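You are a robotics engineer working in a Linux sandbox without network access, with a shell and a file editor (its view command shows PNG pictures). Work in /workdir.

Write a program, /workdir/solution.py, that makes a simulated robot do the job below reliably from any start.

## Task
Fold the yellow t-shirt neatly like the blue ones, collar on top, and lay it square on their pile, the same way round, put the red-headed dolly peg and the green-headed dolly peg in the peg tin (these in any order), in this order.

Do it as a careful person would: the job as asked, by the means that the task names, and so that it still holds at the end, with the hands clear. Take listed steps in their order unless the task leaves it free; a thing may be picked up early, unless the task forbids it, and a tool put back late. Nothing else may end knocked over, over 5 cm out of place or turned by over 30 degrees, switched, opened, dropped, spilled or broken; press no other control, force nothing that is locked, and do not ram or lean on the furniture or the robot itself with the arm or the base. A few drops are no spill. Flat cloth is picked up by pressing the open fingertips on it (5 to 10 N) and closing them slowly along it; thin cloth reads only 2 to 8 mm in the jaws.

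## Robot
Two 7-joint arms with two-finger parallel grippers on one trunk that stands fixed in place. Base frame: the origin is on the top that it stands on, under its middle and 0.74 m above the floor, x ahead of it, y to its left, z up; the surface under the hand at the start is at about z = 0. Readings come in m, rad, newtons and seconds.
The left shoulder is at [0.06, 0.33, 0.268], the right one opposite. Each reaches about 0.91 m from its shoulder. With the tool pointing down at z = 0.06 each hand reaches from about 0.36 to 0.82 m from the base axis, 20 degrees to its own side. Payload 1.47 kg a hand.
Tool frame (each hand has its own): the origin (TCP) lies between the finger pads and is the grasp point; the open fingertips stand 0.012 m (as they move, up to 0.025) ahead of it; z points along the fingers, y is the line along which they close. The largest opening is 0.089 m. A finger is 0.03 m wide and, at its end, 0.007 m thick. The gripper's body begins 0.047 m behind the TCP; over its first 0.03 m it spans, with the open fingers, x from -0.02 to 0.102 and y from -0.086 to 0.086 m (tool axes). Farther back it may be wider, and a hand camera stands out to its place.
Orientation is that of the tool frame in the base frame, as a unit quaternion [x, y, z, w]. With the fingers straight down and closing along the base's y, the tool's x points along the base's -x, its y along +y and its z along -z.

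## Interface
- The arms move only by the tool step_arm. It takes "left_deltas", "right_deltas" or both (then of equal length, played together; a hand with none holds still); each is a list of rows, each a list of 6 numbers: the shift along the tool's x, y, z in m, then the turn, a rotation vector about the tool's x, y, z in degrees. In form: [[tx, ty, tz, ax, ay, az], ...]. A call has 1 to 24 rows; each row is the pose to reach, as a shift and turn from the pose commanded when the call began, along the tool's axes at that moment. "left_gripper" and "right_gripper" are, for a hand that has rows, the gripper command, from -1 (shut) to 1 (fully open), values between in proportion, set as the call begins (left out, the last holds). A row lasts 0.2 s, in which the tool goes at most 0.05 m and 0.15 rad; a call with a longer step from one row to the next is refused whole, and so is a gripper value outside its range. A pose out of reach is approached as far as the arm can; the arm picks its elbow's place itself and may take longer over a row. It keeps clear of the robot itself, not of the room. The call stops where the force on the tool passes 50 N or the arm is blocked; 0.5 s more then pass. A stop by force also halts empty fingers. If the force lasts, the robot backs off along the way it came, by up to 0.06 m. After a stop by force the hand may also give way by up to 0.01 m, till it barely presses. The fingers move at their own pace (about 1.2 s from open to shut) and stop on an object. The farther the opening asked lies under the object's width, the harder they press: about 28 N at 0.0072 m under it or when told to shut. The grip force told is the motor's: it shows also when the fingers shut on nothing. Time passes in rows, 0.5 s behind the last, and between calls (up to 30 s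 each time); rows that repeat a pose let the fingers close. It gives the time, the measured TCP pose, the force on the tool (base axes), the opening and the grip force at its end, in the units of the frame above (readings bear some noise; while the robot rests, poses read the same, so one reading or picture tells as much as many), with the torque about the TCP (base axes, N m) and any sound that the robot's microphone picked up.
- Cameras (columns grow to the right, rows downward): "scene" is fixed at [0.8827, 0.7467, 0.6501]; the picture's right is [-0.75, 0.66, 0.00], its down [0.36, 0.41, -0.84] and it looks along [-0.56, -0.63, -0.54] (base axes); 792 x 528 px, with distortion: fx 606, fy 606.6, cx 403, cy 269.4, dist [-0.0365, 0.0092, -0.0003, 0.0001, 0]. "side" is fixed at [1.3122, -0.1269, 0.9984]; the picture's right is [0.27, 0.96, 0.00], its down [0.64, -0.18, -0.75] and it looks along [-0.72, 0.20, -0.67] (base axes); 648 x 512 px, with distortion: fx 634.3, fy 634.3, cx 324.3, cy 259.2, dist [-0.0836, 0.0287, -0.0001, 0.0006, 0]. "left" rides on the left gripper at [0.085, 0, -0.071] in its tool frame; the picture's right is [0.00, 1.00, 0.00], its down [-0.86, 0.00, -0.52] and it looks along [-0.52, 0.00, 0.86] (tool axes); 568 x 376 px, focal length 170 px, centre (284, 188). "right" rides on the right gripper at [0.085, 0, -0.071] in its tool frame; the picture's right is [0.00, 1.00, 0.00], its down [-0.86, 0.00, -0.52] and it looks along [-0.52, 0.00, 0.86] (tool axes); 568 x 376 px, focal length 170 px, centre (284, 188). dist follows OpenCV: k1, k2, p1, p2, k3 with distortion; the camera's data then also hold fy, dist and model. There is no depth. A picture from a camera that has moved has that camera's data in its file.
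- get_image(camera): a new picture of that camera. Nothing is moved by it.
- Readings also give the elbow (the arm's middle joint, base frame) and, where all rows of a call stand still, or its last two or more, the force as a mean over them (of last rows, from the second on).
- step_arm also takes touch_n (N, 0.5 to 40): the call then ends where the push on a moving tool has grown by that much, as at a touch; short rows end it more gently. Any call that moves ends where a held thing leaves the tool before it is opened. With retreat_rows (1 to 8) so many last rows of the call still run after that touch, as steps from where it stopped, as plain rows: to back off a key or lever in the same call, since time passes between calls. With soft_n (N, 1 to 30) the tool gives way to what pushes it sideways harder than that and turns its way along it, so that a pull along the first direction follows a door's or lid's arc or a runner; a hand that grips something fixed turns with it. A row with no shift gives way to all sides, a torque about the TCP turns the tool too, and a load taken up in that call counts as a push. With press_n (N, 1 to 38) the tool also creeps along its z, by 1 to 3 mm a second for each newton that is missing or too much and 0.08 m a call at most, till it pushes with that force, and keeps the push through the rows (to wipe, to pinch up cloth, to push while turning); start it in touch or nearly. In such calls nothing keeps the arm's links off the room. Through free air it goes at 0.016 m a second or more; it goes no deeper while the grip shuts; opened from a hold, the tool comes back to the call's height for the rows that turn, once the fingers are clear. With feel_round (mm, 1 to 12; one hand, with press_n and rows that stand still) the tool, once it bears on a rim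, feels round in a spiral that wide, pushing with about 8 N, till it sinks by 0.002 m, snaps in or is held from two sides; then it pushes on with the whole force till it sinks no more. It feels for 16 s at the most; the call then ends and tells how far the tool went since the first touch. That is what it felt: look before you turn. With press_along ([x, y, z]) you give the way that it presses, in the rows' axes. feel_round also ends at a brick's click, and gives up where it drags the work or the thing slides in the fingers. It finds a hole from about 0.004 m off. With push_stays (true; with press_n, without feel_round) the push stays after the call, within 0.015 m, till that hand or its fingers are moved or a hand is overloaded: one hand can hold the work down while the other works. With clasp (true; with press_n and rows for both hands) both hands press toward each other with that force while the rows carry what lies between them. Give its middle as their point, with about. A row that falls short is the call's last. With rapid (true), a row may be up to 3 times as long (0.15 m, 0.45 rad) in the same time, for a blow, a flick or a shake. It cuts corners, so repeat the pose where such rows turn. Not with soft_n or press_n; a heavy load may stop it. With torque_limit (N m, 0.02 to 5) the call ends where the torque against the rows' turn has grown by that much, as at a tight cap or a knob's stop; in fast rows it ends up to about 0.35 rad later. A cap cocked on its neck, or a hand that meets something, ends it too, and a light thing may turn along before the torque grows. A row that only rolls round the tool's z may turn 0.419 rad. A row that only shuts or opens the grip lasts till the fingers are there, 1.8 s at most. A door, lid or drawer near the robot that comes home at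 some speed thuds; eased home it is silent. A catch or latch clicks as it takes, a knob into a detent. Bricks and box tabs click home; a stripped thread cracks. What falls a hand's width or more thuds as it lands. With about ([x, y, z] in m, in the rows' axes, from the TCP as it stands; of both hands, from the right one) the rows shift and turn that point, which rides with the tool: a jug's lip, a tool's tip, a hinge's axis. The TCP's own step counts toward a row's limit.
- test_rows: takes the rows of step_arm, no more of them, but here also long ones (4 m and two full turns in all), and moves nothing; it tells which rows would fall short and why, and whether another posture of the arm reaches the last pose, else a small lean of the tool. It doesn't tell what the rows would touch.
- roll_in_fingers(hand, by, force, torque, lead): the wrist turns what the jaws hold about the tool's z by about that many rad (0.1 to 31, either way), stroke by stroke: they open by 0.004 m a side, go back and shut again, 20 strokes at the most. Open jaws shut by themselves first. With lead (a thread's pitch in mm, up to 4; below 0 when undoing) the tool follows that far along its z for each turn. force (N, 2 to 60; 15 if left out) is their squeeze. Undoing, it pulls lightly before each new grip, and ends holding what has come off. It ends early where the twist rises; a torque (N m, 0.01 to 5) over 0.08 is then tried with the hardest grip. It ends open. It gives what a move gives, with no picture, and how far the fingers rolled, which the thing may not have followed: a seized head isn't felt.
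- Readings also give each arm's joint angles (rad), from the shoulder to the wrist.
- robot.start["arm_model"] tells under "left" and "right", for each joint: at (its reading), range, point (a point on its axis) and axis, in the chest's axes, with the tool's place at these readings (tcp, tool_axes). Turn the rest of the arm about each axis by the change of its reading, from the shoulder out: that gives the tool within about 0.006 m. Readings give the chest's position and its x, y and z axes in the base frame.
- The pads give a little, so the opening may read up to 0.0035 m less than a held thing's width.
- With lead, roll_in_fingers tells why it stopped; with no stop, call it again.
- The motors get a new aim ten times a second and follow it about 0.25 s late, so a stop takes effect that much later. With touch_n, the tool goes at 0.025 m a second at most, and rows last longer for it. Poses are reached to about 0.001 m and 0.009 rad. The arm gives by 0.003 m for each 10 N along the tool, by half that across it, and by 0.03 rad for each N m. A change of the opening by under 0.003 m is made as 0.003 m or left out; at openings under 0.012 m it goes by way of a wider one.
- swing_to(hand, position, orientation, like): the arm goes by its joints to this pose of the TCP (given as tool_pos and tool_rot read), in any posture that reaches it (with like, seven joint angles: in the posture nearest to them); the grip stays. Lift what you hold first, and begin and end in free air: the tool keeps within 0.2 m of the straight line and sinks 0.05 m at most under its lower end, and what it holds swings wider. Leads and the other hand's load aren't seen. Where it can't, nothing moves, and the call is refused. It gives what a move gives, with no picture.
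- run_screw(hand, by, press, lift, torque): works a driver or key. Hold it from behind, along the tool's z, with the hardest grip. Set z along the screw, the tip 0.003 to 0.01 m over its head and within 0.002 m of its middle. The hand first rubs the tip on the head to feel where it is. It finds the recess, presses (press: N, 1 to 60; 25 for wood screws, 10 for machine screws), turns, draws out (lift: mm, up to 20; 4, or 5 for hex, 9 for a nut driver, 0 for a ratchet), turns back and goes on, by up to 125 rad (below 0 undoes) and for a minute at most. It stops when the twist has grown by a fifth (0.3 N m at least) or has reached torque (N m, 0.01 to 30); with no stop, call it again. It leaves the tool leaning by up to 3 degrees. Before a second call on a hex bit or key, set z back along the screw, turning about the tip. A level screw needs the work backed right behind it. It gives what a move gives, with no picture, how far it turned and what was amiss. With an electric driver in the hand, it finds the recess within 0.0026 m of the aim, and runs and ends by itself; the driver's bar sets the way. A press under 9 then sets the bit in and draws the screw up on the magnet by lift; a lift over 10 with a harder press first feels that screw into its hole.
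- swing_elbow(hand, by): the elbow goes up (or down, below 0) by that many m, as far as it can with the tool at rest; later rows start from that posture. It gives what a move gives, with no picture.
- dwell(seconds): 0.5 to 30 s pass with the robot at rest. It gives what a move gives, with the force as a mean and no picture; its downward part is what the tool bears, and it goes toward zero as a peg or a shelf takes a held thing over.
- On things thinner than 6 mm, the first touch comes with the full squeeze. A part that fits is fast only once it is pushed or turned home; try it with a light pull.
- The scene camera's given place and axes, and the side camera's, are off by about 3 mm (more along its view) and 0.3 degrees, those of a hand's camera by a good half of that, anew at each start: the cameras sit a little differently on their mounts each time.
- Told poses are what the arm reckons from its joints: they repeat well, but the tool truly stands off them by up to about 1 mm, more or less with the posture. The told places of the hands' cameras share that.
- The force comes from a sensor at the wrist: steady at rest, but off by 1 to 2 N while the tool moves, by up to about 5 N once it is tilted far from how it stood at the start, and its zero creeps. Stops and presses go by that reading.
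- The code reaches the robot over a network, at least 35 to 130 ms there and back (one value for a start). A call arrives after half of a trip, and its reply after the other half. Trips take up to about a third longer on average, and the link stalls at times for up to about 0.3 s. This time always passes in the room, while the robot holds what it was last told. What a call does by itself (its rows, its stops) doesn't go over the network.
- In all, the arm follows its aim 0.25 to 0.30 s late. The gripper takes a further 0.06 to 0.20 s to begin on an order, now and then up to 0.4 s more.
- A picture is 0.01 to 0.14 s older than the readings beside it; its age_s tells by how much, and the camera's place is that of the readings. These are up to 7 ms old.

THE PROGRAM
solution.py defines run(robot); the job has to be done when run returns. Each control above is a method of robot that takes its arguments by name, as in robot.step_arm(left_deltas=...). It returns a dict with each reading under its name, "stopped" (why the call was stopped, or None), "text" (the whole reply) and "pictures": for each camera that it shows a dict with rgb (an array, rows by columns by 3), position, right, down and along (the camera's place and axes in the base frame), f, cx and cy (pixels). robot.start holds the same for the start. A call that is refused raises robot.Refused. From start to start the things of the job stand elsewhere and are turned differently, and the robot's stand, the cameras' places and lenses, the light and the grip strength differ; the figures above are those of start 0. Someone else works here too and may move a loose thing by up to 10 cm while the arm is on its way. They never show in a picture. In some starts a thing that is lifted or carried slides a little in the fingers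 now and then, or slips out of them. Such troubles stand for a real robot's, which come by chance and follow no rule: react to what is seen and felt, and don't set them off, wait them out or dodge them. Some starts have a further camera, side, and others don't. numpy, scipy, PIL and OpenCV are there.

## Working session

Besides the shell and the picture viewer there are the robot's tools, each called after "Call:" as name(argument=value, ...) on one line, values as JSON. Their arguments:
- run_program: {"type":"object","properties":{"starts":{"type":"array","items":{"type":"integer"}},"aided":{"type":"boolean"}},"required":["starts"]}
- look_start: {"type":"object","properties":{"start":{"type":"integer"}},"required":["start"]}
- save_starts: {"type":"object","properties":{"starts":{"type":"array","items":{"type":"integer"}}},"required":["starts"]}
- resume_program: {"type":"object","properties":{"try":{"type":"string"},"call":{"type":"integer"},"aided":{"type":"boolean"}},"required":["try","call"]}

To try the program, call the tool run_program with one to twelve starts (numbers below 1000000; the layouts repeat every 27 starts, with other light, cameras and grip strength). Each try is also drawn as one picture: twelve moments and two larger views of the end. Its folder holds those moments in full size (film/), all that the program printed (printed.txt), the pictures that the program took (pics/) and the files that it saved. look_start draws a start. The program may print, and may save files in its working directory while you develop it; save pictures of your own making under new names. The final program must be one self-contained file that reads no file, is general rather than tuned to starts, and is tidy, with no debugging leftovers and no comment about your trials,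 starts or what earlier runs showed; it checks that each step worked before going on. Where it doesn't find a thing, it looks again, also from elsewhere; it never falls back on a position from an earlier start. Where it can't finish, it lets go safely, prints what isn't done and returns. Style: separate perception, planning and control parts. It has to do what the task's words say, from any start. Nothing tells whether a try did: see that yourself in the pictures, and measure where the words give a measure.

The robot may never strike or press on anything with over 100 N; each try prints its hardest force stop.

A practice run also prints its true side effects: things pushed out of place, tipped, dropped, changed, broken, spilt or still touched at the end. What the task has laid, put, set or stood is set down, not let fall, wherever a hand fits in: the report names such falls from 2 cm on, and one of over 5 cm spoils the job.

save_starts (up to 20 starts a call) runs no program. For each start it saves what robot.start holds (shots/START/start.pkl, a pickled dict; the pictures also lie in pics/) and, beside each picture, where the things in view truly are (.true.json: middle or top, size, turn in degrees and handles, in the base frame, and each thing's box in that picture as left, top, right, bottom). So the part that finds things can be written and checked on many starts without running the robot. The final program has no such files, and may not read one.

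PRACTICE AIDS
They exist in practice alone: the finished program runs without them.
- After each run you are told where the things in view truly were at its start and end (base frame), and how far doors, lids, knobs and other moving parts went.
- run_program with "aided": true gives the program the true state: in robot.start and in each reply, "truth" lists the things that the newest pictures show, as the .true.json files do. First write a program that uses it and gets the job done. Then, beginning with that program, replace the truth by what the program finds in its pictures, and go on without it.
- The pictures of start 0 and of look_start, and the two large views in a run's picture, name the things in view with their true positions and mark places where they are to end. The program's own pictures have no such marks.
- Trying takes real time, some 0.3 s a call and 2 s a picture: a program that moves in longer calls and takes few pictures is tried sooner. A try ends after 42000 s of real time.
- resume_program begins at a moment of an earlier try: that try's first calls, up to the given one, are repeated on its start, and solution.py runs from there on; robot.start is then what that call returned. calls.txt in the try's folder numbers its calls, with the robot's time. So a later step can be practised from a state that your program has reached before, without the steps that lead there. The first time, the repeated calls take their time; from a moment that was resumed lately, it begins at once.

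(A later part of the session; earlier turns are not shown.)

View /workdir/runs/050_start182/film.png

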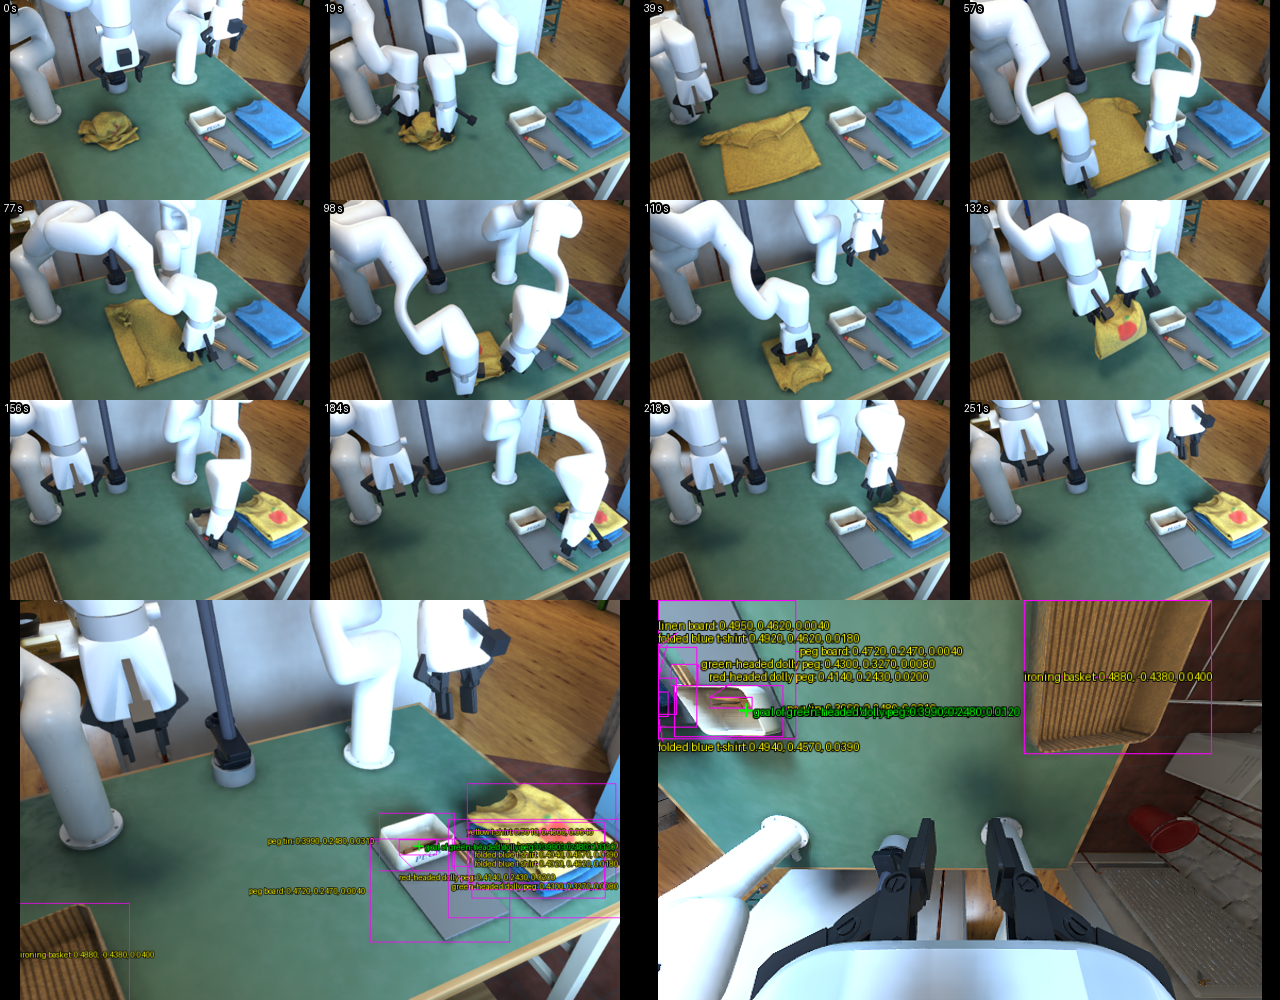

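```bash
cd /workdir && cat src/5_job.py
```

```text
# ============================================================================================ job

class Job:
    """The steps of the job. Each looks first, acts, and is checked by the next look."""

    def __init__(self, robot):
        self.robot = robot
        self.arms = Arms(robot)
        self.table_end = self.obstacles = self.hem_place = self.pile = self.tin = None
        self.cloth = None  # as last seen; None once it has been touched
        self.cloth_place, self.cloth_is_wide = None, False
        self.hem_width = SHIRT_WIDTH / 2  # of the layer that is hidden under the packet
        self.least_bite = Carry.SHALLOW_BITE
        self.held_head = self.slide = 0.0  # where a held peg's head is from its middle, and its middle from the fingertips

    # ------------------------------------------------------------------------------------ looking

    def search(self, hand, find, what, first, wide=False):
        """Looks down on the first place, then on others, until find makes something of a picture."""
        others = [(0.45, 0.3), (0.3, 0.42), (0.55, 0.15), (0.35, 0.1)]
        for index, place in enumerate([first] + [np.array(other) * (1, 1 if hand == 'left' else -0.5) for other in others]):
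            self.look_from({hand: overhead(hand, place, wide or index > 0)})
            found = find(self.arms.photo(hand))
            if found is not None:
                return found
        raise Trouble(f'{what} cannot be found')

    def look_from(self, views):
        """Brings hands to viewing poses; a hand that has none steps aside."""
        goals = {hand: views.get(hand, aside(hand, views.values())) for hand in HANDS}
        way = {hand: goal for hand, goal in goals.items() if np.linalg.norm(self.arms.pose(hand)[:3] - goal[:3]) > 0.01}
        if way:
            self.arms.travel(way, None if self.arms.holds_peg() else FULL_OPENING)

    def survey(self):
        self.arms.swing('left', pose((0.36, 0.36), 0.36, 180, (20, 0)))
        self.arms.swing('right', pose((0.29, -0.1), 0.38, 180, (20, 0)))
        left, right = self.arms.photo('left'), self.arms.photo('right')
        self.table_end, self.obstacles = find_room(right)
        self.hem_place = plan_hem_place(self.table_end, self.obstacles)
        cloth = find_cloth(right, 0.02)
        self.cloth_place = self.hem_place - 0.2 * AHEAD if cloth is None else cloth.points.mean(axis=0)
        self.pile = find_pile(left) or self.search('left', find_pile, 'the pile', np.array([0.45, 0.48]))
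        self.look_at_pile()
        self.tin = find_tin(left) or self.search('left', find_tin, 'the tin', np.array([0.4, 0.25]))
        return find_free_table(left)

    def look_at_cloth(self):
        """The shirt as it lies now, seen from nearly straight above it."""
        for _ in range(3):
            if self.cloth is not None:
                break
            on_pile = self.pile.distance(self.cloth_place) < 0.03
            height = PILE_TOP + 0.012 if on_pile else 0.005 if self.cloth_is_wide else 0.01
            cloth = self.search('left' if self.cloth_place[1] > 0.15 else 'right', lambda picture: find_cloth(picture, height),
                                'the yellow shirt', self.cloth_place, self.cloth_is_wide)
            low, high = cloth.points.min(axis=0), cloth.points.max(axis=0)
            is_wide = (high - low).max() > 0.33
            if np.linalg.norm((low + high) / 2 - self.cloth_place) < 0.09 and is_wide <= self.cloth_is_wide:
                self.cloth = cloth
            self.cloth_place, self.cloth_is_wide = (low + high) / 2, is_wide
        if self.cloth is None:
            raise Trouble('the yellow shirt cannot be seen whole')
        return self.cloth

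    def look_at_pile(self):
        for _ in range(3):
            earlier, self.pile = self.pile, self.search('left', find_pile, 'the pile', self.pile.centre)
            if np.linalg.norm(self.pile.centre - earlier.centre) < 0.04:
                break

    # -------------------------------------------------------------------------------------- shirt

    def achieve(self, is_done, act, tries=3):
        """Acts on the shirt until it is seen to be as wanted. Returns whether it is."""
        for _ in range(tries):
            cloth = self.look_at_cloth()
            if is_done(cloth):
                return True
            self.cloth = None
            try:
                if act(cloth) is False:
                    return False
            except (Trouble, self.robot.Refused) as trouble:
                print(f'A move on the shirt failed: {trouble}')
                self.arms.let_go()
        return is_done(self.look_at_cloth())

    def expect_cloth(self, place, is_wide):
        self.cloth_place, self.cloth_is_wide = place, is_wide

    def is_flat(self, cloth):
        body = find_body(cloth)
        return (body is not None and body.width > SHIRT_WIDTH - 0.05 and abs(heading(body.axis)) < 10
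                and cloth.area > 0.85 * SHIRT_LENGTH * SHIRT_WIDTH
                and np.linalg.norm(body.at(body.length / 2) - self.hem_place) < 0.045)

    def spread(self, cloth):
        """One move toward a flat shirt."""
        hem = find_hem(cloth)
        if hem is not None and hem.width > 0.22 and cloth.area > 0.06:
            return self.lay_by_hem(hem)
        right_tip, left_tip = find_tips(cloth)
        plans = {'left': plan_sleeve_grip('left', *left_tip), 'right': plan_sleeve_grip('right', *right_tip)}
        if any(thing.distance(grip[:2]) < 0.01 for grip, _ in plans.values() for thing in (self.pile, self.tin)):
            return False
        if is_cramped(plans['right'][0], self.obstacles):
            return self.drag_heap(*plans['left'])
        return self.stretch_by_sleeves(plans)

    def drag_heap(self, grip, run_up):
        """Pulls the heap into the open with the left hand."""
        self.look_from({'left': shifted(run_up, z=0.15)})
        self.arms.pinch({'left': grip}, NARROW, {'left': run_up})
        pull = np.array([0.45, self.hem_place[1] + 0.12]) - grip[:2]
        pull *= min(1, 0.16 / np.linalg.norm(pull))
        self.expect_cloth(self.cloth_place + 0.6 * pull, False)
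        self.arms.carry_cloth({'left': [shifted(grip, 0.2 * pull, 0.009), shifted(grip, pull, 0.007)]}, 0.03)
        self.arms.release(['left'], WIDE, {'left': 0.02 * unit(pull)})

    def stretch_by_sleeves(self, plans):
        """Takes the heap by the two corners that stick out of it, stretches it and lays it down."""
        arms, y, yaws = self.arms, plan_stretch_lane(self.hem_place, self.obstacles), (270, 180)
        arms.pinch({hand: grip for hand, (grip, _) in plans.items()}, NARROW,
                   {hand: run_up for hand, (_, run_up) in plans.items()})
        self.expect_cloth(np.array([0.34, y]), True)
        arms.carry_cloth(plan_lift_by_sleeves({hand: arms.pose(hand) for hand in HANDS}, y, yaws))
        span = self.stretch(side_by_side(0.42, y, 0.335, 0.52, yaws), 2.0)
        arms.carry_cloth(plan_lay_by_sleeves(y, span, self.table_end, self.tin, yaws))
        arms.release(HANDS, WIDE)

    def stretch(self, poses, force):
        """Draws the hands apart until the cloth between them is taut. Returns a span just short of that."""
        self.arms.carry_cloth(poses, 0.01, touch_n=force)
        return tips_of(self.arms.pose('left'))[1] - tips_of(self.arms.pose('right'))[1] - 0.008

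    def lay_by_hem(self, hem):
        """Hangs the shirt from the corners of its hem and lays it out flat, collar toward the robot."""
        grips, (left, right) = plan_hem_grips(hem, self.obstacles)
        arms, place, span = self.arms, self.hem_place + [0, (left - right) / 2], left + right
        arms.pinch(grips, NARROW)
        self.expect_cloth(self.hem_place - SHIRT_LENGTH / 2 * AHEAD, True)
        arms.carry_cloth(as_way([side_by_side(hem.centre[0] - 0.14, (hem.centre[1] + place[1]) / 2, 0.275, span - 0.01),
                                 side_by_side(0.25, place[1], 0.425, span - 0.01)]))
        span = self.stretch(side_by_side(0.25, place[1], 0.425, span + 0.05), 1.5)
        arms.carry_cloth(plan_lay_by_hem(place, span))
        arms.release(HANDS, NARROW)

    def fold_side(self, side):
        """Folds one side in, so that the strip left is centred on the collar and as wide as the pile."""
        width = self.pile.width - 0.012

        def half_width(cloth, body):
            other = np.median(side_reach(cloth, body, -side))
            return width / 2 if other > width / 2 + 0.03 else np.clip(width - other, width / 2 - 0.012, width / 2 + 0.012)

        def is_done(cloth, tolerance=0.022):
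            body = find_body(cloth)
            return body is not None and side_reach(cloth, body, side).max() < half_width(cloth, body) + tolerance

        def fold(cloth):
            body = find_body(cloth)
            if body is None:
                return False
            grips, way, strokes = plan_side_fold(cloth, body, side, half_width(cloth, body), self.table_end, self.obstacles)
            self.arms.pinch(grips, NARROW)
            self.arms.carry_cloth(way, 0.03)
            self.arms.release(HANDS, MEDIUM, strokes)

        return self.achieve(is_done, fold) or is_done(self.look_at_cloth(), 0.04)

    def tuck_sleeve(self, side):
        """Turns a sleeve in once more if it sticks out of the strip. Returns whether it is inside."""
        def is_done(cloth):
            body = find_body(cloth)
            return body is None or sleeve_overhang(cloth, body, side)[0] < 0.008

        def tuck(cloth):
            grips, way, strokes = plan_sleeve_tuck(cloth, find_body(cloth), side)
            self.look_from({hand: shifted(grip, z=0.15) for hand, grip in grips.items()})
            self.arms.pinch(grips, NARROW)
            self.arms.carry_cloth(way, 0.03)
            self.arms.release(grips, NARROW, strokes)

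        return self.achieve(is_done, tuck, 2)

    def fold_in_half(self, cloth):
        body = find_body(cloth)
        if body is None:
            return False
        length = self.pile.length + 0.009
        grips, way = plan_half_fold(cloth, body, length)
        _, self.hem_width = cross_section(cloth, body, body.length / 2 - 0.022)
        self.arms.pinch(grips, SHOULDER_OPENING)
        self.expect_cloth(body.at(length / 2 + 0.02), False)
        self.arms.carry_cloth(way, 0.04)
        self.arms.release(HANDS, NARROW, dict.fromkeys(HANDS, 0.054 * body.axis))

    def packet_place(self):
        """Where the packet is turned the pile's way round: on the open table, well inside its far edge."""
        return Box(np.array([min(0.42, self.table_end - 0.15), self.hem_place[1]]), self.pile.axis, 0, 0)

    def spin(self, packet):
        """Presses on the packet's middle with spread fingers, and slides and turns it on the table."""
        grip, way = plan_spin(packet, self.packet_place())
        self.look_from({'right': shifted(grip, z=0.15)})
        self.arms.press({'right': grip}, FULL_OPENING, 5)
        self.expect_cloth(self.packet_place().centre, False)
        sunk = self.arms.pose('right')[2] - grip[2] - 0.0015
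        self.arms.move({'right': [shifted(tool, z=sunk) for tool in way]}, 0.015, press_n=5)
        self.arms.move({'right': shifted(self.arms.pose('right'), z=0.09)})

    def bring_to_pile(self, cloth):
        """One move of the packet: a turn on the table, or the carry onto the pile."""
        packet = find_packet(cloth)
        if packet is None:
            return False
        if packet.axis @ self.pile.axis < np.cos(np.radians(20)):
            return self.spin(packet)
        self.look_at_pile()
        self.look_from({})
        return self.carry_to_pile(Carry(cloth, packet, self.hem_width, self.least_bite))

    def carry_to_pile(self, carry):
        arms, goal = self.arms, carry.goal_on(self.pile)
        arms.pinch_edges(carry.grips(), carry.opening, carry.squeeze())
        if min(map(arms.width, HANDS)) < 0.0061 and carry.bite < Carry.DEEP_BITE - 0.006:
            print('A hand holds too few layers of the folded shirt: it is taken again, deeper.')
            self.least_bite = carry.bite + 0.009
            return arms.release_edges(carry.opening, carry.spread(carry.packet))
        arms.carry_cloth(carry.lift(), 0.035)
        try:
            arms.carry_cloth(carry.cross(arms.between_hands(), goal), 0.04)
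        except Trouble:
            arms.move(carry.cross(arms.between_hands(), carry.packet))
            arms.move(carry.lay(carry.packet, 0.0), 0.025)
            raise
        self.expect_cloth(self.pile.centre, False)
        arms.carry_cloth(carry.lay(goal, PILE_TOP), 0.025)
        arms.release_edges(carry.opening, carry.spread(goal))

    def is_on_pile(self, cloth):
        return self.pile.distance(cloth.points.mean(axis=0)) < 0

    def has_even_fold(self, cloth):
        return plan_corner_stroke(cloth, self.pile) is None

    def stroke_corner(self, cloth):
        above, *stroke = plan_corner_stroke(cloth, self.pile)
        self.arms.travel({'left': above}, WIDE)
        self.arms.move({'left': stroke}, [0.02, 0.008, 0.02])

    def is_square_on_pile(self, cloth):
        packet = find_packet(cloth)
        if packet is None:
            return False
        overhang, shortfall, _ = misfit(cloth, packet, self.pile)
        return overhang < 0.022 and shortfall < 0.026

    def tug(self, cloth):
        packet = find_packet(cloth)
        if packet is None:
            return False
        plan = plan_tug(cloth, packet, misfit(cloth, packet, self.pile)[2])
        if plan is None:
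            return False
        grips, way = plan
        self.arms.pinch(grips, WIDE)
        self.arms.carry_cloth(way, 0.012)
        self.arms.release(['left'], WIDE)

    def do_shirt(self):
        """Returns whether the shirt, once it is on the pile, is also neat and lies square on it."""
        for _ in range(2):
            if not (self.achieve(self.is_flat, self.spread, 7) and self.fold_side(-1) and self.fold_side(1)):
                continue
            tucked = [self.tuck_sleeve(side) for side in (-1, 1)]
            if (self.achieve(lambda cloth: find_packet(cloth) is not None, self.fold_in_half)
                    and self.achieve(self.is_on_pile, self.bring_to_pile, 6)):
                self.achieve(self.has_even_fold, self.stroke_corner, 1)
                return self.achieve(self.is_square_on_pile, self.tug, 2) and all(tucked)
        raise Trouble('it would not fold')

    # --------------------------------------------------------------------------------------- pegs

    def peg_lookout(self):
        return self.tin.centre + 0.08 * AHEAD

    def pick_peg(self, peg, colour):
        """Takes a peg, after looking at it once more from right above."""
        arms = self.arms
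        for _ in range(3):
            arms.travel({'left': over_peg(peg, 0.095)}, PEG_OPENING)
            earlier, peg = peg, find_peg(arms.photo('left'), colour, peg.centre)
            if peg is None:
                raise Trouble('it is no longer where it was seen')
            if np.linalg.norm(peg.centre - earlier.centre) < 0.015:
                break
        arms.move({'left': over_peg(peg, 0.07)}, 0.03)
        arms.move({'left': [over_peg(peg, z) for z in (0.034, 0.013, -0.004)]}, [0.045, 0.045, 0.002], touch_n=4)
        if tips_of(arms.pose('left'))[2] > 0.019:
            raise Trouble('the fingers met something on the way down')
        arms.move({'left': shifted(arms.pose('left'), z=0.001)}, opening=0)
        self.held_head, self.slide = PEG_HEAD * np.sign(peg.axis @ direction(arms.pose('left')[3])), 0.0
        self.carry_peg(peg)

    def carry_peg(self, bed):
        self.arms.move({'left': over_peg(bed, PEG_CARRY_HEIGHT, self.slide)})
        if not self.arms.holds_peg():
            raise Trouble('it is not in the jaws')

    def hover_peg(self, bed, colour):
        """Brings the held peg low over its bed and sees how far it has slid in the jaws. Returns the picture."""
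        arms = self.arms
        self.carry_peg(bed)
        arms.move({'left': over_peg(bed, PEG_HOVER_HEIGHT, self.slide)}, touch_n=3.5)
        picture, tool = arms.photo('left'), arms.pose('left')
        head = find_held_head(picture, colour, tips_of(tool), tool[3])
        if head is not None:
            self.slide = np.clip(0.85 * (head - self.held_head), -PEG_HEAD, PEG_HEAD)  # a little less keeps the fingers off the walls
        return picture

    def set_peg_down(self, entry, bed, floor):
        """Lowers the held peg until it touches. Lets go, and returns True, only if it went all the way down."""
        arms = self.arms
        stations = ((entry, tips_of(arms.pose('left'))[2]), (entry, floor + 0.03), (bed, floor + 0.021), (bed, floor - 0.004))
        arms.move({'left': [over_peg(place, z, self.slide) for place, z in stations]}, [0.045, 0.045, 0.003, 0.002], touch_n=3.5)
        if tips_of(arms.pose('left'))[2] > floor + 0.024:
            return False
        arms.release(['left'], arms.width('left') + 0.006)
        return True

    def draw_peg(self, press, shift):
        """Lays both fingertips lightly on a peg and, if they do come to rest at its height, slides it."""
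        arms = self.arms
        arms.travel({'left': over_peg(press, 0.11)}, PEG_OPENING)
        arms.move({'left': [over_peg(press, 0.05), over_peg(press, 0.01)]}, touch_n=2.5)
        if 0.012 < tips_of(arms.pose('left'))[2] < 0.032:
            arms.stay(['left'], 3, press_n=2.5)
            arms.move({'left': shifted(arms.pose('left'), shift)}, 0.005, press_n=2.5)
        arms.release(['left'], PEG_OPENING)

    def clear_pegs_from_pile(self, free, clearance):
        """Moves a peg aside that could not be taken later without brushing the folded shirt."""
        for colour in PEG_COLOURS:
            peg = find_peg(self.search('left', lambda picture: picture, 'a view', self.peg_lookout()), colour)
            rest = plan_peg_rest(free, clearance, self.hem_place, self.pile, self.tin)
            if peg is not None and rest is not None and finger_room(peg, [round_pile(self.pile)]) < 0.006:
                clearance = np.minimum(clearance, rest.distance(free))
                try:
                    self.pick_peg(peg, colour)
                    self.hover_peg(rest, colour)
                    if not self.set_peg_down(rest, rest, 0.0):
                        raise Trouble('something is in the way')
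                except Trouble as trouble:
                    print(f'The {colour} peg could not be moved aside: {trouble}')
                    self.arms.let_go()

    def look_into_tin(self):
        """Where the heads of the pegs in the tin lie, by colour."""
        def tin_and_heads(picture):
            tin = find_tin(picture)
            if tin is None or np.linalg.norm(tin.centre - self.tin.centre) > 0.15:
                return None
            return tin, heads_in_tin(picture, tin)

        self.tin, heads = self.search('left', tin_and_heads, 'the tin', self.peg_lookout())
        return heads

    def tin_has_stayed(self, picture):
        """A check from just above the tin, where the hand hides too much of it to find it afresh."""
        tin = find_tin(picture, self.tin)
        return tin is not None and np.linalg.norm(tin.centre - self.tin.centre) < 0.013

    def look_for_peg(self, colour):
        """A peg, and the things that may be in the fingers' way."""
        def peg_and_things(picture):
            pegs = {other: find_peg(picture, other) for other in PEG_COLOURS}
            peg = pegs.pop(colour)
            return peg and (peg, [self.tin, round_pile(self.pile), *filter(None, pegs.values())])

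        return self.search('left', peg_and_things, f'the {colour} peg', self.peg_lookout())

    def stow_peg(self, colour, heads):
        peg, things = self.look_for_peg(colour)
        if self.tin.distance(peg.centre) < -0.015:
            return
        draw = plan_peg_draw(peg, things, self.table_end)
        if draw is not None:
            self.draw_peg(*draw)
            peg, _ = self.look_for_peg(colour)
        self.pick_peg(peg, colour)
        # If the peg meets the rim with one end, the tin is found again and the peg is tried farther along it.
        for index, shift in enumerate((0, 0, 0.012, -0.012)):
            entry, bed = plan_peg_bed(self.tin, [head for other, head in heads.items() if other != colour], shift)
            picture = self.hover_peg(entry, colour)
            if (index > 0 or self.tin_has_stayed(picture)) and self.set_peg_down(entry, bed, TIN_FLOOR):
                return
            self.carry_peg(entry)
            heads = self.look_into_tin()
        self.carry_peg(peg)
        raise Trouble('it does not go down into the tin')

    def do_pegs(self):
        tries = dict.fromkeys(PEG_COLOURS, 0)
        while True:
            heads = self.look_into_tin()
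            missing = [colour for colour in PEG_COLOURS if colour not in heads]
            if not missing:
                return
            colour = min(missing, key=tries.get)
            if tries[colour] == 6:
                raise Trouble('not in the tin: the ' + ' and the '.join(missing) + ' peg')
            tries[colour] += 1
            try:
                self.stow_peg(colour, heads)
            except (Trouble, self.robot.Refused) as trouble:
                print(f'A try with the {colour} peg failed: {trouble}')
                self.arms.let_go()


def run(robot):
    job = Job(robot)
    undone = 'the yellow shirt is not folded on the pile, and the pegs are not in the tin'
    try:
        job.clear_pegs_from_pile(*job.survey())
        is_neat = job.do_shirt()
        undone = 'the pegs are not both in the tin'
        job.do_pegs()
    except (Trouble, robot.Refused, ValueError) as trouble:
        print(f'Not done: {undone} ({trouble}).')
        try:
            job.arms.let_go()
        except (Trouble, robot.Refused) as trouble:
            print(f'The hands could not be cleared: {trouble}')
    else:
        print('Done: the yellow shirt lies folded on the pile, and both pegs are in the tin.' if is_neat else
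              'Not done: the yellow shirt does not lie neat and square on the pile. Both pegs are in the tin.')
```

```bash
cd /workdir && cat src/4_control.py; sed -n 1,102p src/1_geometry.py
```

```text
# ======================================================================================== control

JAW_PACE = 0.0158  # how far the jaws open or shut in one row


class Arms:
    """Moves both arms through poses and reports what they hold."""

    def __init__(self, robot):
        self.robot = robot
        self.state = robot.start

    def pose(self, hand):
        position = np.array(self.state[hand + '_tool_pos'])
        rotation = Rotation.from_quat(self.state[hand + '_tool_rot'])
        fingers = rotation.apply([0, 0, 1])
        lean = direction(heading(fingers)) * np.degrees(np.arccos(np.clip(-fingers[2], -1, 1)))
        yaw = heading((lean_rotation(lean).inv() * rotation).apply([-1, 0, 0]))
        last_joint = np.degrees(self.state[hand + '_joint angles'][6]) * (1 if hand == 'left' else -1)
        return pose(position, position[2], near_angle(yaw, bearing(hand, position) + 180 + last_joint), lean)

    def between_hands(self):
        return np.mean([tips_of(self.pose(hand))[:2] for hand in HANDS], axis=0)

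    def width(self, hand):
        return self.state[hand + '_width']

    def push(self, hand):
        return self.state[hand + '_contact_force'][2]

    def holds_cloth(self, hand):
        return 0.001 < self.width(hand) < 0.018

    def holds_peg(self):
        return 0.009 < self.width('left') < 0.023 and self.state['left_gripper_force'] > 5

    def photo(self, hand):
        return self.robot.get_image(camera=hand)['pictures'][hand]

    def _step(self, rows, opening, **options):
        for hand, deltas in rows.items():
            options[hand + '_deltas'] = np.asarray(deltas, float).tolist()
            if opening is not None:
                options[hand + '_gripper'] = 2 * opening / FULL_OPENING - 1
        self.state = self.robot.step_arm(**options)
        return self.state['stopped']

    def _commanded(self, hand):
        """The commanded pose, which lies below the measured one while the hand presses."""
        return shifted(self.pose(hand), z=-0.0004 * self.push(hand) if self.push(hand) > 3 else 0.0)

    def _deltas(self, hand, poses):
        start = self._commanded(hand)
        back = orientation(start).inv()
        return [np.append(back.apply(tool[:3] - start[:3]), (back * orientation(tool)).as_rotvec(degrees=True))
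                for tool in poses]

    def _play(self, rows, opening, **options):
        """One call with a row for each pose."""
        stopped = self._step({hand: self._deltas(hand, poses) for hand, poses in rows.items()}, opening, **options)
        if stopped:
            raise Trouble(stopped)

    def _rows(self, way, stride, turn):
        """Cuts a way into rows, equally many for all hands. Yaws go round the last joint's stop."""
        legs = {hand: [self.pose(hand)] + [pose(tool, tool[2], near_angle(tool[3], bearing(hand, tool) + 180), tool[4:])
                                           for tool in poses] for hand, poses in way.items()}
        rows = {hand: [] for hand in way}
        count = len(next(iter(way.values())))
        for leg, longest in enumerate(np.broadcast_to(stride, count)):
            moves = {hand: poses[leg + 1] - poses[leg] for hand, poses in legs.items()}
            parts = max(max(np.linalg.norm(move[:3]) / longest, 1.1 * np.radians(np.linalg.norm(move[3:])) / turn)
                        for move in moves.values())
            shares = np.linspace(0, 1, max(1, int(np.ceil(parts))) + 1)[1:]
            for hand, move in moves.items():
                rows[hand] += [legs[hand][leg] + share * move for share in shares]
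        return rows

    def move(self, way, stride=0.045, opening=None, leeway=0.15, **options):
        """Follows a way, straying by the leeway at most. Returns True if it ended early at a touch that was asked for."""
        way = {hand: poses if isinstance(poses, list) else [poses] for hand, poses in way.items()}
        turn = 0.4 if options.get('rapid') else 0.14
        for _ in range(8):
            rows = self._rows(way, stride, turn)
            stopped = self._step({hand: self._deltas(hand, poses[:24]) for hand, poses in rows.items()},
                                 opening, **options)
            if stopped and 'touch_n' in options:
                return True
            if stopped:
                raise Trouble(stopped)
            # A call also ends at a row that falls short: go on with the rows after it.
            gaps = sum(np.linalg.norm((np.array(poses[:24]) - self.pose(hand)) * [1, 1, 1, 2e-3, 2e-3, 2e-3], axis=1)
                       for hand, poses in rows.items())
            done = len(gaps) if gaps[-1] < 0.012 * len(way) else gaps.argmin() + 2
            way, stride = {hand: poses[done:] for hand, poses in rows.items()}, np.max(stride)
            if gaps.min() > leeway or (gaps[-1] > 0.04 and not any(way.values())):
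                break
            if not any(way.values()):
                return False
        raise Trouble('a hand cannot reach its place')

    def travel(self, way, opening=None):
        self.move(way, 0.11, opening, rapid=True)

    def swing(self, hand, tool):
        """Goes to a pose in the arm's plain elbow-up posture."""
        side, turn = (1 if hand == 'left' else -1), bearing(hand, tool)
        like = [-side * np.radians(turn), -0.2, 0, 1.7, 0, 1.4, side * np.radians(near_angle(tool[3] - turn - 180, 0))]
        try:
            self.state = self.robot.swing_to(hand=hand, position=tool[:3].tolist(), like=[float(q) for q in like],
                                             orientation=orientation(tool).as_quat().tolist())
        except self.robot.Refused:
            self.move({hand: tool})

    def stay(self, hands, rows, opening=None, **options):
        stopped = self._step({hand: np.zeros((rows, 6)) for hand in hands}, opening, **options)
        if stopped:
            raise Trouble(stopped)

    def press(self, grips, opening, force, run_up=None):
        """Comes down on the given poses and presses the fingertips on what lies there."""
        last = run_up or {hand: shifted(grip, z=0.03) for hand, grip in grips.items()}
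        way = {hand: [raised(hand, last[hand], rise) for rise in (0.1, 0.04, 0)] + [grips[hand]] for hand in grips}
        self.move(way, [0.1, 0.06, 0.04, 0.025], opening, rapid=True)
        for _ in range(3):
            self.stay(grips, 3, press_n=force)
            if all(self.push(hand) > force - 3 for hand in grips):
                return
        raise Trouble('the fingertips found nothing to press on')

    def pinch(self, grips, opening, run_up=None):
        self.press(grips, opening, 7, run_up)
        self.stay(grips, 1, opening=0)
        self.check_cloth(grips)

    def _shift_with_jaws(self, shifts, travel, opening, extra_rows=0):
        """Shifts each hand in the time that its jaws take for their travel. A hand that is rolled keeps its lower finger level."""
        shares = np.minimum(JAW_PACE / travel * np.arange(1, np.ceil(travel / JAW_PACE) + extra_rows + 1), 1)
        rises = {hand: opening * max(0.0, abs(orientation(self.pose(hand)).apply([0, 1, 0])[2]) - 0.25) for hand in shifts}
        self._play({hand: [shifted(self._commanded(hand), share * shift, share * rises[hand]) for share in shares]
                    for hand, shift in shifts.items()}, opening)

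    def pinch_edges(self, grips, opening, squeeze):
        """Pinches thick edges, each hand moving by its squeeze as it shuts."""
        self.press(grips, opening, 6)
        self._shift_with_jaws(squeeze, opening, 0, 4)
        self.check_cloth(grips)

    def release_edges(self, opening, spread):
        self._shift_with_jaws(spread, opening, opening)
        self.release(spread, opening)

    def check_cloth(self, hands):
        if not all(self.holds_cloth(hand) for hand in hands):
            raise Trouble('the cloth is not in the jaws')

    def carry_cloth(self, way, stride=0.045, **options):
        self.move(way, stride, leeway=0.025, **options)
        self.check_cloth(way)

    def release(self, hands, opening, strokes=None):
        """Opens, strokes the cloth's end flat by a shift for each hand, and rises."""
        profile = [(0, 0)] * 3 + [(1 / 3, 0), (2 / 3, 0), (1, 0)] * bool(strokes) + [(1, 0.03), (1, 0.06), (1, 0.09)]
        strokes = strokes or dict.fromkeys(hands, np.zeros(2))
        self._play({hand: [raised(hand, shifted(self.pose(hand), share * strokes[hand]), rise) for share, rise in profile]
                    for hand in hands}, opening)

    def let_go(self):
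        """Sets down whatever is held, opens and rises."""
        holding = [hand for hand in HANDS if 0.001 < self.width(hand) < 0.024]
        down = {hand: shifted(self.pose(hand), z=0.015 - tips_of(self.pose(hand))[2]) for hand in holding}
        high = {hand: shifted(tool, z=0.09) for hand, tool in down.items() if self.pose(hand)[2] > tool[2] + 0.09}
        if high:
            self.move(high)
        if down:
            self.move(down, touch_n=4)
        self.release([hand for hand in HANDS if hand in holding or self.pose(hand)[2] < 0.15] or HANDS, MEDIUM)


"""Fold the yellow t-shirt, lay it on the pile of blue ones, then put both dolly pegs in the tin.

The shirt is stretched out by its sleeves, laid flat on its front by its hem, folded in from both
sides and then in half, turned round on the table, and carried to the pile with both hands.

Lengths are metres in the base frame, angles are degrees. A pose is the array
[x, y, z, yaw, lean_x, lean_y]: the tool turned by yaw about the vertical and then tipped from
straight down, so that its fingers point along the lean. The fingers close across the yaw, and the
hand's camera sits on the side opposite to it.
"""
from dataclasses import dataclass

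import cv2
import numpy as np
from scipy import ndimage, stats
from scipy.spatial.transform import Rotation

HANDS = ('left', 'right')
SHOULDER = {'left': np.array([0.06, 0.33, 0.268]), 'right': np.array([0.06, -0.33, 0.268])}
AHEAD = np.array([1.0, 0.0])
FULL_OPENING = 0.089
FINGERTIP = 0.025  # how far the nearly shut fingertips stand ahead of the tool's origin
GRIPPER_ROW = 310  # below this row, a hand camera's picture shows the gripper's white body

SHIRT_LENGTH, SHIRT_WIDTH, COLLAR_WIDTH = 0.437, 0.32, 0.104
PRINT_TO_COLLAR = 0.158
FOLD_LOSS = 0.027  # the length of cloth that goes into the round of a thick fold
PILE_TOP, PILE_AREA = 0.05, 0.041
TIN_LENGTH, TIN_WIDTH, TIN_RIM, TIN_FLOOR = 0.125, 0.085, 0.053, 0.012
PEG_LENGTH, PEG_WIDTH, PEG_HEIGHT = 0.09, 0.016, 0.016
PEG_HEAD = 0.037  # from a peg's middle to that of its head
PEG_COLOURS = ('red', 'green')


class Trouble(Exception):
    """A step did not work out."""


# ======================================================================================= geometry

def unit(vector):
    return np.asarray(vector, float) / np.linalg.norm(vector)


def heading(vector):
    return float(np.degrees(np.arctan2(vector[1], vector[0])))


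def direction(angle):
    return np.array([np.cos(np.radians(angle)), np.sin(np.radians(angle))])


def left_of(vector):
    return np.array([-vector[1], vector[0]])


def near_angle(angle, reference, period=360):
    """The equivalent of an angle that lies nearest to the reference."""
    return reference + (angle - reference + period / 2) % period - period / 2


@dataclass
class Box:
    """A level rectangle; its length runs along the axis."""
    centre: np.ndarray
    axis: np.ndarray
    length: float
    width: float

    def at(self, along, across=0.0):
        return self.centre + along * self.axis + across * left_of(self.axis)

    def local(self, points):
        return (points - self.centre) @ np.array([self.axis, left_of(self.axis)]).T

    def distance(self, points):
        """Distance from the outline, negative inside."""
        beyond = np.abs(self.local(points)) - [self.length / 2, self.width / 2]
        return np.linalg.norm(np.maximum(beyond, 0), axis=-1) + np.minimum(beyond.max(axis=-1), 0)


def pose(xy, z, yaw, lean=(0, 0)):
    return np.array([xy[0], xy[1], z, yaw, lean[0], lean[1]], float)


def shifted(start, xy=(0, 0), z=0.0):
    return start + pose(xy, z, 0)


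def lean_rotation(lean):
    return Rotation.from_rotvec([lean[1], -lean[0], 0], degrees=True)


def orientation(tool):
    fingers_down = Rotation.from_euler('y', 180, degrees=True)
    return lean_rotation(tool[4:]) * Rotation.from_euler('z', tool[3], degrees=True) * fingers_down


def bearing(hand, xy):
    return heading(xy[:2] - SHOULDER[hand][:2])
```

```bash
cd /workdir && grep -n "^def \|^class \|^[A-Z_, ]* = " src/3_planning.py src/2_perception.py
```

```text
src/3_planning.py:4:NARROW, MEDIUM, WIDE = 0.03, 0.035, 0.045  # openings for pinching cloth
src/3_planning.py:5:SHOULDER_OPENING, PEG_OPENING = 0.042, 0.028
src/3_planning.py:6:PINCH_HEIGHT = 0.006
src/3_planning.py:7:PEG_CARRY_HEIGHT = TIN_RIM + 0.07  # clears the rim even with a peg that hangs by its end
src/3_planning.py:8:PEG_HOVER_HEIGHT = TIN_RIM + 0.022
src/3_planning.py:9:GRIP_SPAN = 0.14  # between the hands on the shoulders
src/3_planning.py:10:HEM_INSET = 0.038  # from the hem to the grip that folds a side in
src/3_planning.py:12:HAND_ROOM = {1: 0.04, -1: 0.076}  # with the jaws opening toward them
src/3_planning.py:13:FLAT_ROOM = {1: 0.018, -1: 0.048}  # with the hand's flat side toward them
src/3_planning.py:16:def finger_axis(lean):
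src/3_planning.py:21:def tips_at(xy, z, yaw, lean=(0, 0)):
src/3_planning.py:26:def tips_of(tool):
src/3_planning.py:30:def strain(hand, tool):
src/3_planning.py:39:def easiest(hand, options):
src/3_planning.py:49:def reaching(hand, xy, z, yaw, lean=(0, 0)):
src/3_planning.py:61:def pinching(hand, xy, yaw, tip=0, surface=0.0):
src/3_planning.py:68:def raised(hand, tool, rise):
src/3_planning.py:74:def usable_yaw(hand, xy, yaw):
src/3_planning.py:79:def overhead(hand, xy, wide=False):
src/3_planning.py:84:def aside(hand, others):
src/3_planning.py:91:def as_way(moments):
src/3_planning.py:96:def apart(axis, distance):
src/3_planning.py:101:def room(obstacles, origin, way, half_width=0.05):
src/3_planning.py:107:def plan_hem_place(table_end, obstacles):
src/3_planning.py:121:def plan_stretch_lane(hem, obstacles):
src/3_planning.py:128:def plan_sleeve_grip(hand, tip, outward):
src/3_planning.py:136:def is_cramped(grip, obstacles):
src/3_planning.py:142:def side_by_side(x, y, z, span, yaws=(180, 180), lean=(0, 0)):
src/3_planning.py:147:def plan_lift_by_sleeves(grips, y, yaws):
src/3_planning.py:155:def plan_lay_by_sleeves(y, span, table_end, tin, yaws):
src/3_planning.py:163:def plan_hem_grips(hem, obstacles):
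src/3_planning.py:173:def plan_lay_by_hem(hem, span):
src/3_planning.py:179:def turn_over(start, end, low):
src/3_planning.py:186:def plan_side_fold(cloth, body, side, half_width, table_end, obstacles):
src/3_planning.py:210:def plan_sleeve_tuck(cloth, body, side):
src/3_planning.py:220:def plan_half_fold(cloth, body, length):
src/3_planning.py:243:def plan_spin(packet, goal):
src/3_planning.py:251:class Carry:
src/3_planning.py:257:    HIGH, DROOP, LEAD = 0.2, 0.09, 0.058
src/3_planning.py:258:    SHALLOW_BITE, DEEP_BITE = 0.0275, 0.046
src/3_planning.py:320:def misfit(cloth, packet, pile):
src/3_planning.py:329:def plan_corner_stroke(cloth, pile):
src/3_planning.py:343:def plan_tug(cloth, packet, shift):
src/3_planning.py:354:def over_peg(peg, z, slide=0.0):
src/3_planning.py:360:def round_pile(pile):
src/3_planning.py:365:def finger_room(peg, things):
src/3_planning.py:371:def plan_peg_draw(peg, things, table_end):
src/3_planning.py:396:def plan_peg_rest(free, clearance, hem, pile, tin):
src/3_planning.py:406:def plan_peg_bed(tin, taken, shift):
src/2_perception.py:3:class TopView:
src/2_perception.py:46:def opened(mask, size):
src/2_perception.py:50:def grown(mask, size):
src/2_perception.py:54:def blobs(view, mask, smallest, largest=np.inf):
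src/2_perception.py:61:def extent(points, origin, way, half_width=0.012):
src/2_perception.py:68:def fit_edge(points, origin, way, span):
src/2_perception.py:76:def fit_box(points, axis, spread=30):
src/2_perception.py:91:def extreme(points, way):
src/2_perception.py:97:class Cloth:
src/2_perception.py:104:def cloth_mask(view):
src/2_perception.py:111:def find_cloth(picture, height):
src/2_perception.py:120:def corner_at(cloth, tip):
src/2_perception.py:126:def find_tips(cloth):
src/2_perception.py:134:def find_hem(cloth):
src/2_perception.py:148:def find_body(cloth):
src/2_perception.py:168:def side_reach(cloth, body, side):
src/2_perception.py:174:def sleeve_overhang(cloth, body, side):
src/2_perception.py:182:def cross_section(cloth, box, along):
src/2_perception.py:188:def find_packet(cloth):
src/2_perception.py:200:def top_length(cloth, packet):
src/2_perception.py:205:def find_room(picture):
src/2_perception.py:215:def find_free_table(picture):
src/2_perception.py:222:def find_pile(picture):
src/2_perception.py:242:def tin_silhouette(tin, camera):
src/2_perception.py:251:def find_tin(picture, earlier=None):
src/2_perception.py:279:def head_mask(view, colour):
src/2_perception.py:283:def find_heads(view, colour):
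src/2_perception.py:292:def find_peg(picture, colour, near=None):
src/2_perception.py:320:def find_held_head(picture, colour, tips, yaw):
src/2_perception.py:331:def heads_in_tin(picture, tin):
```

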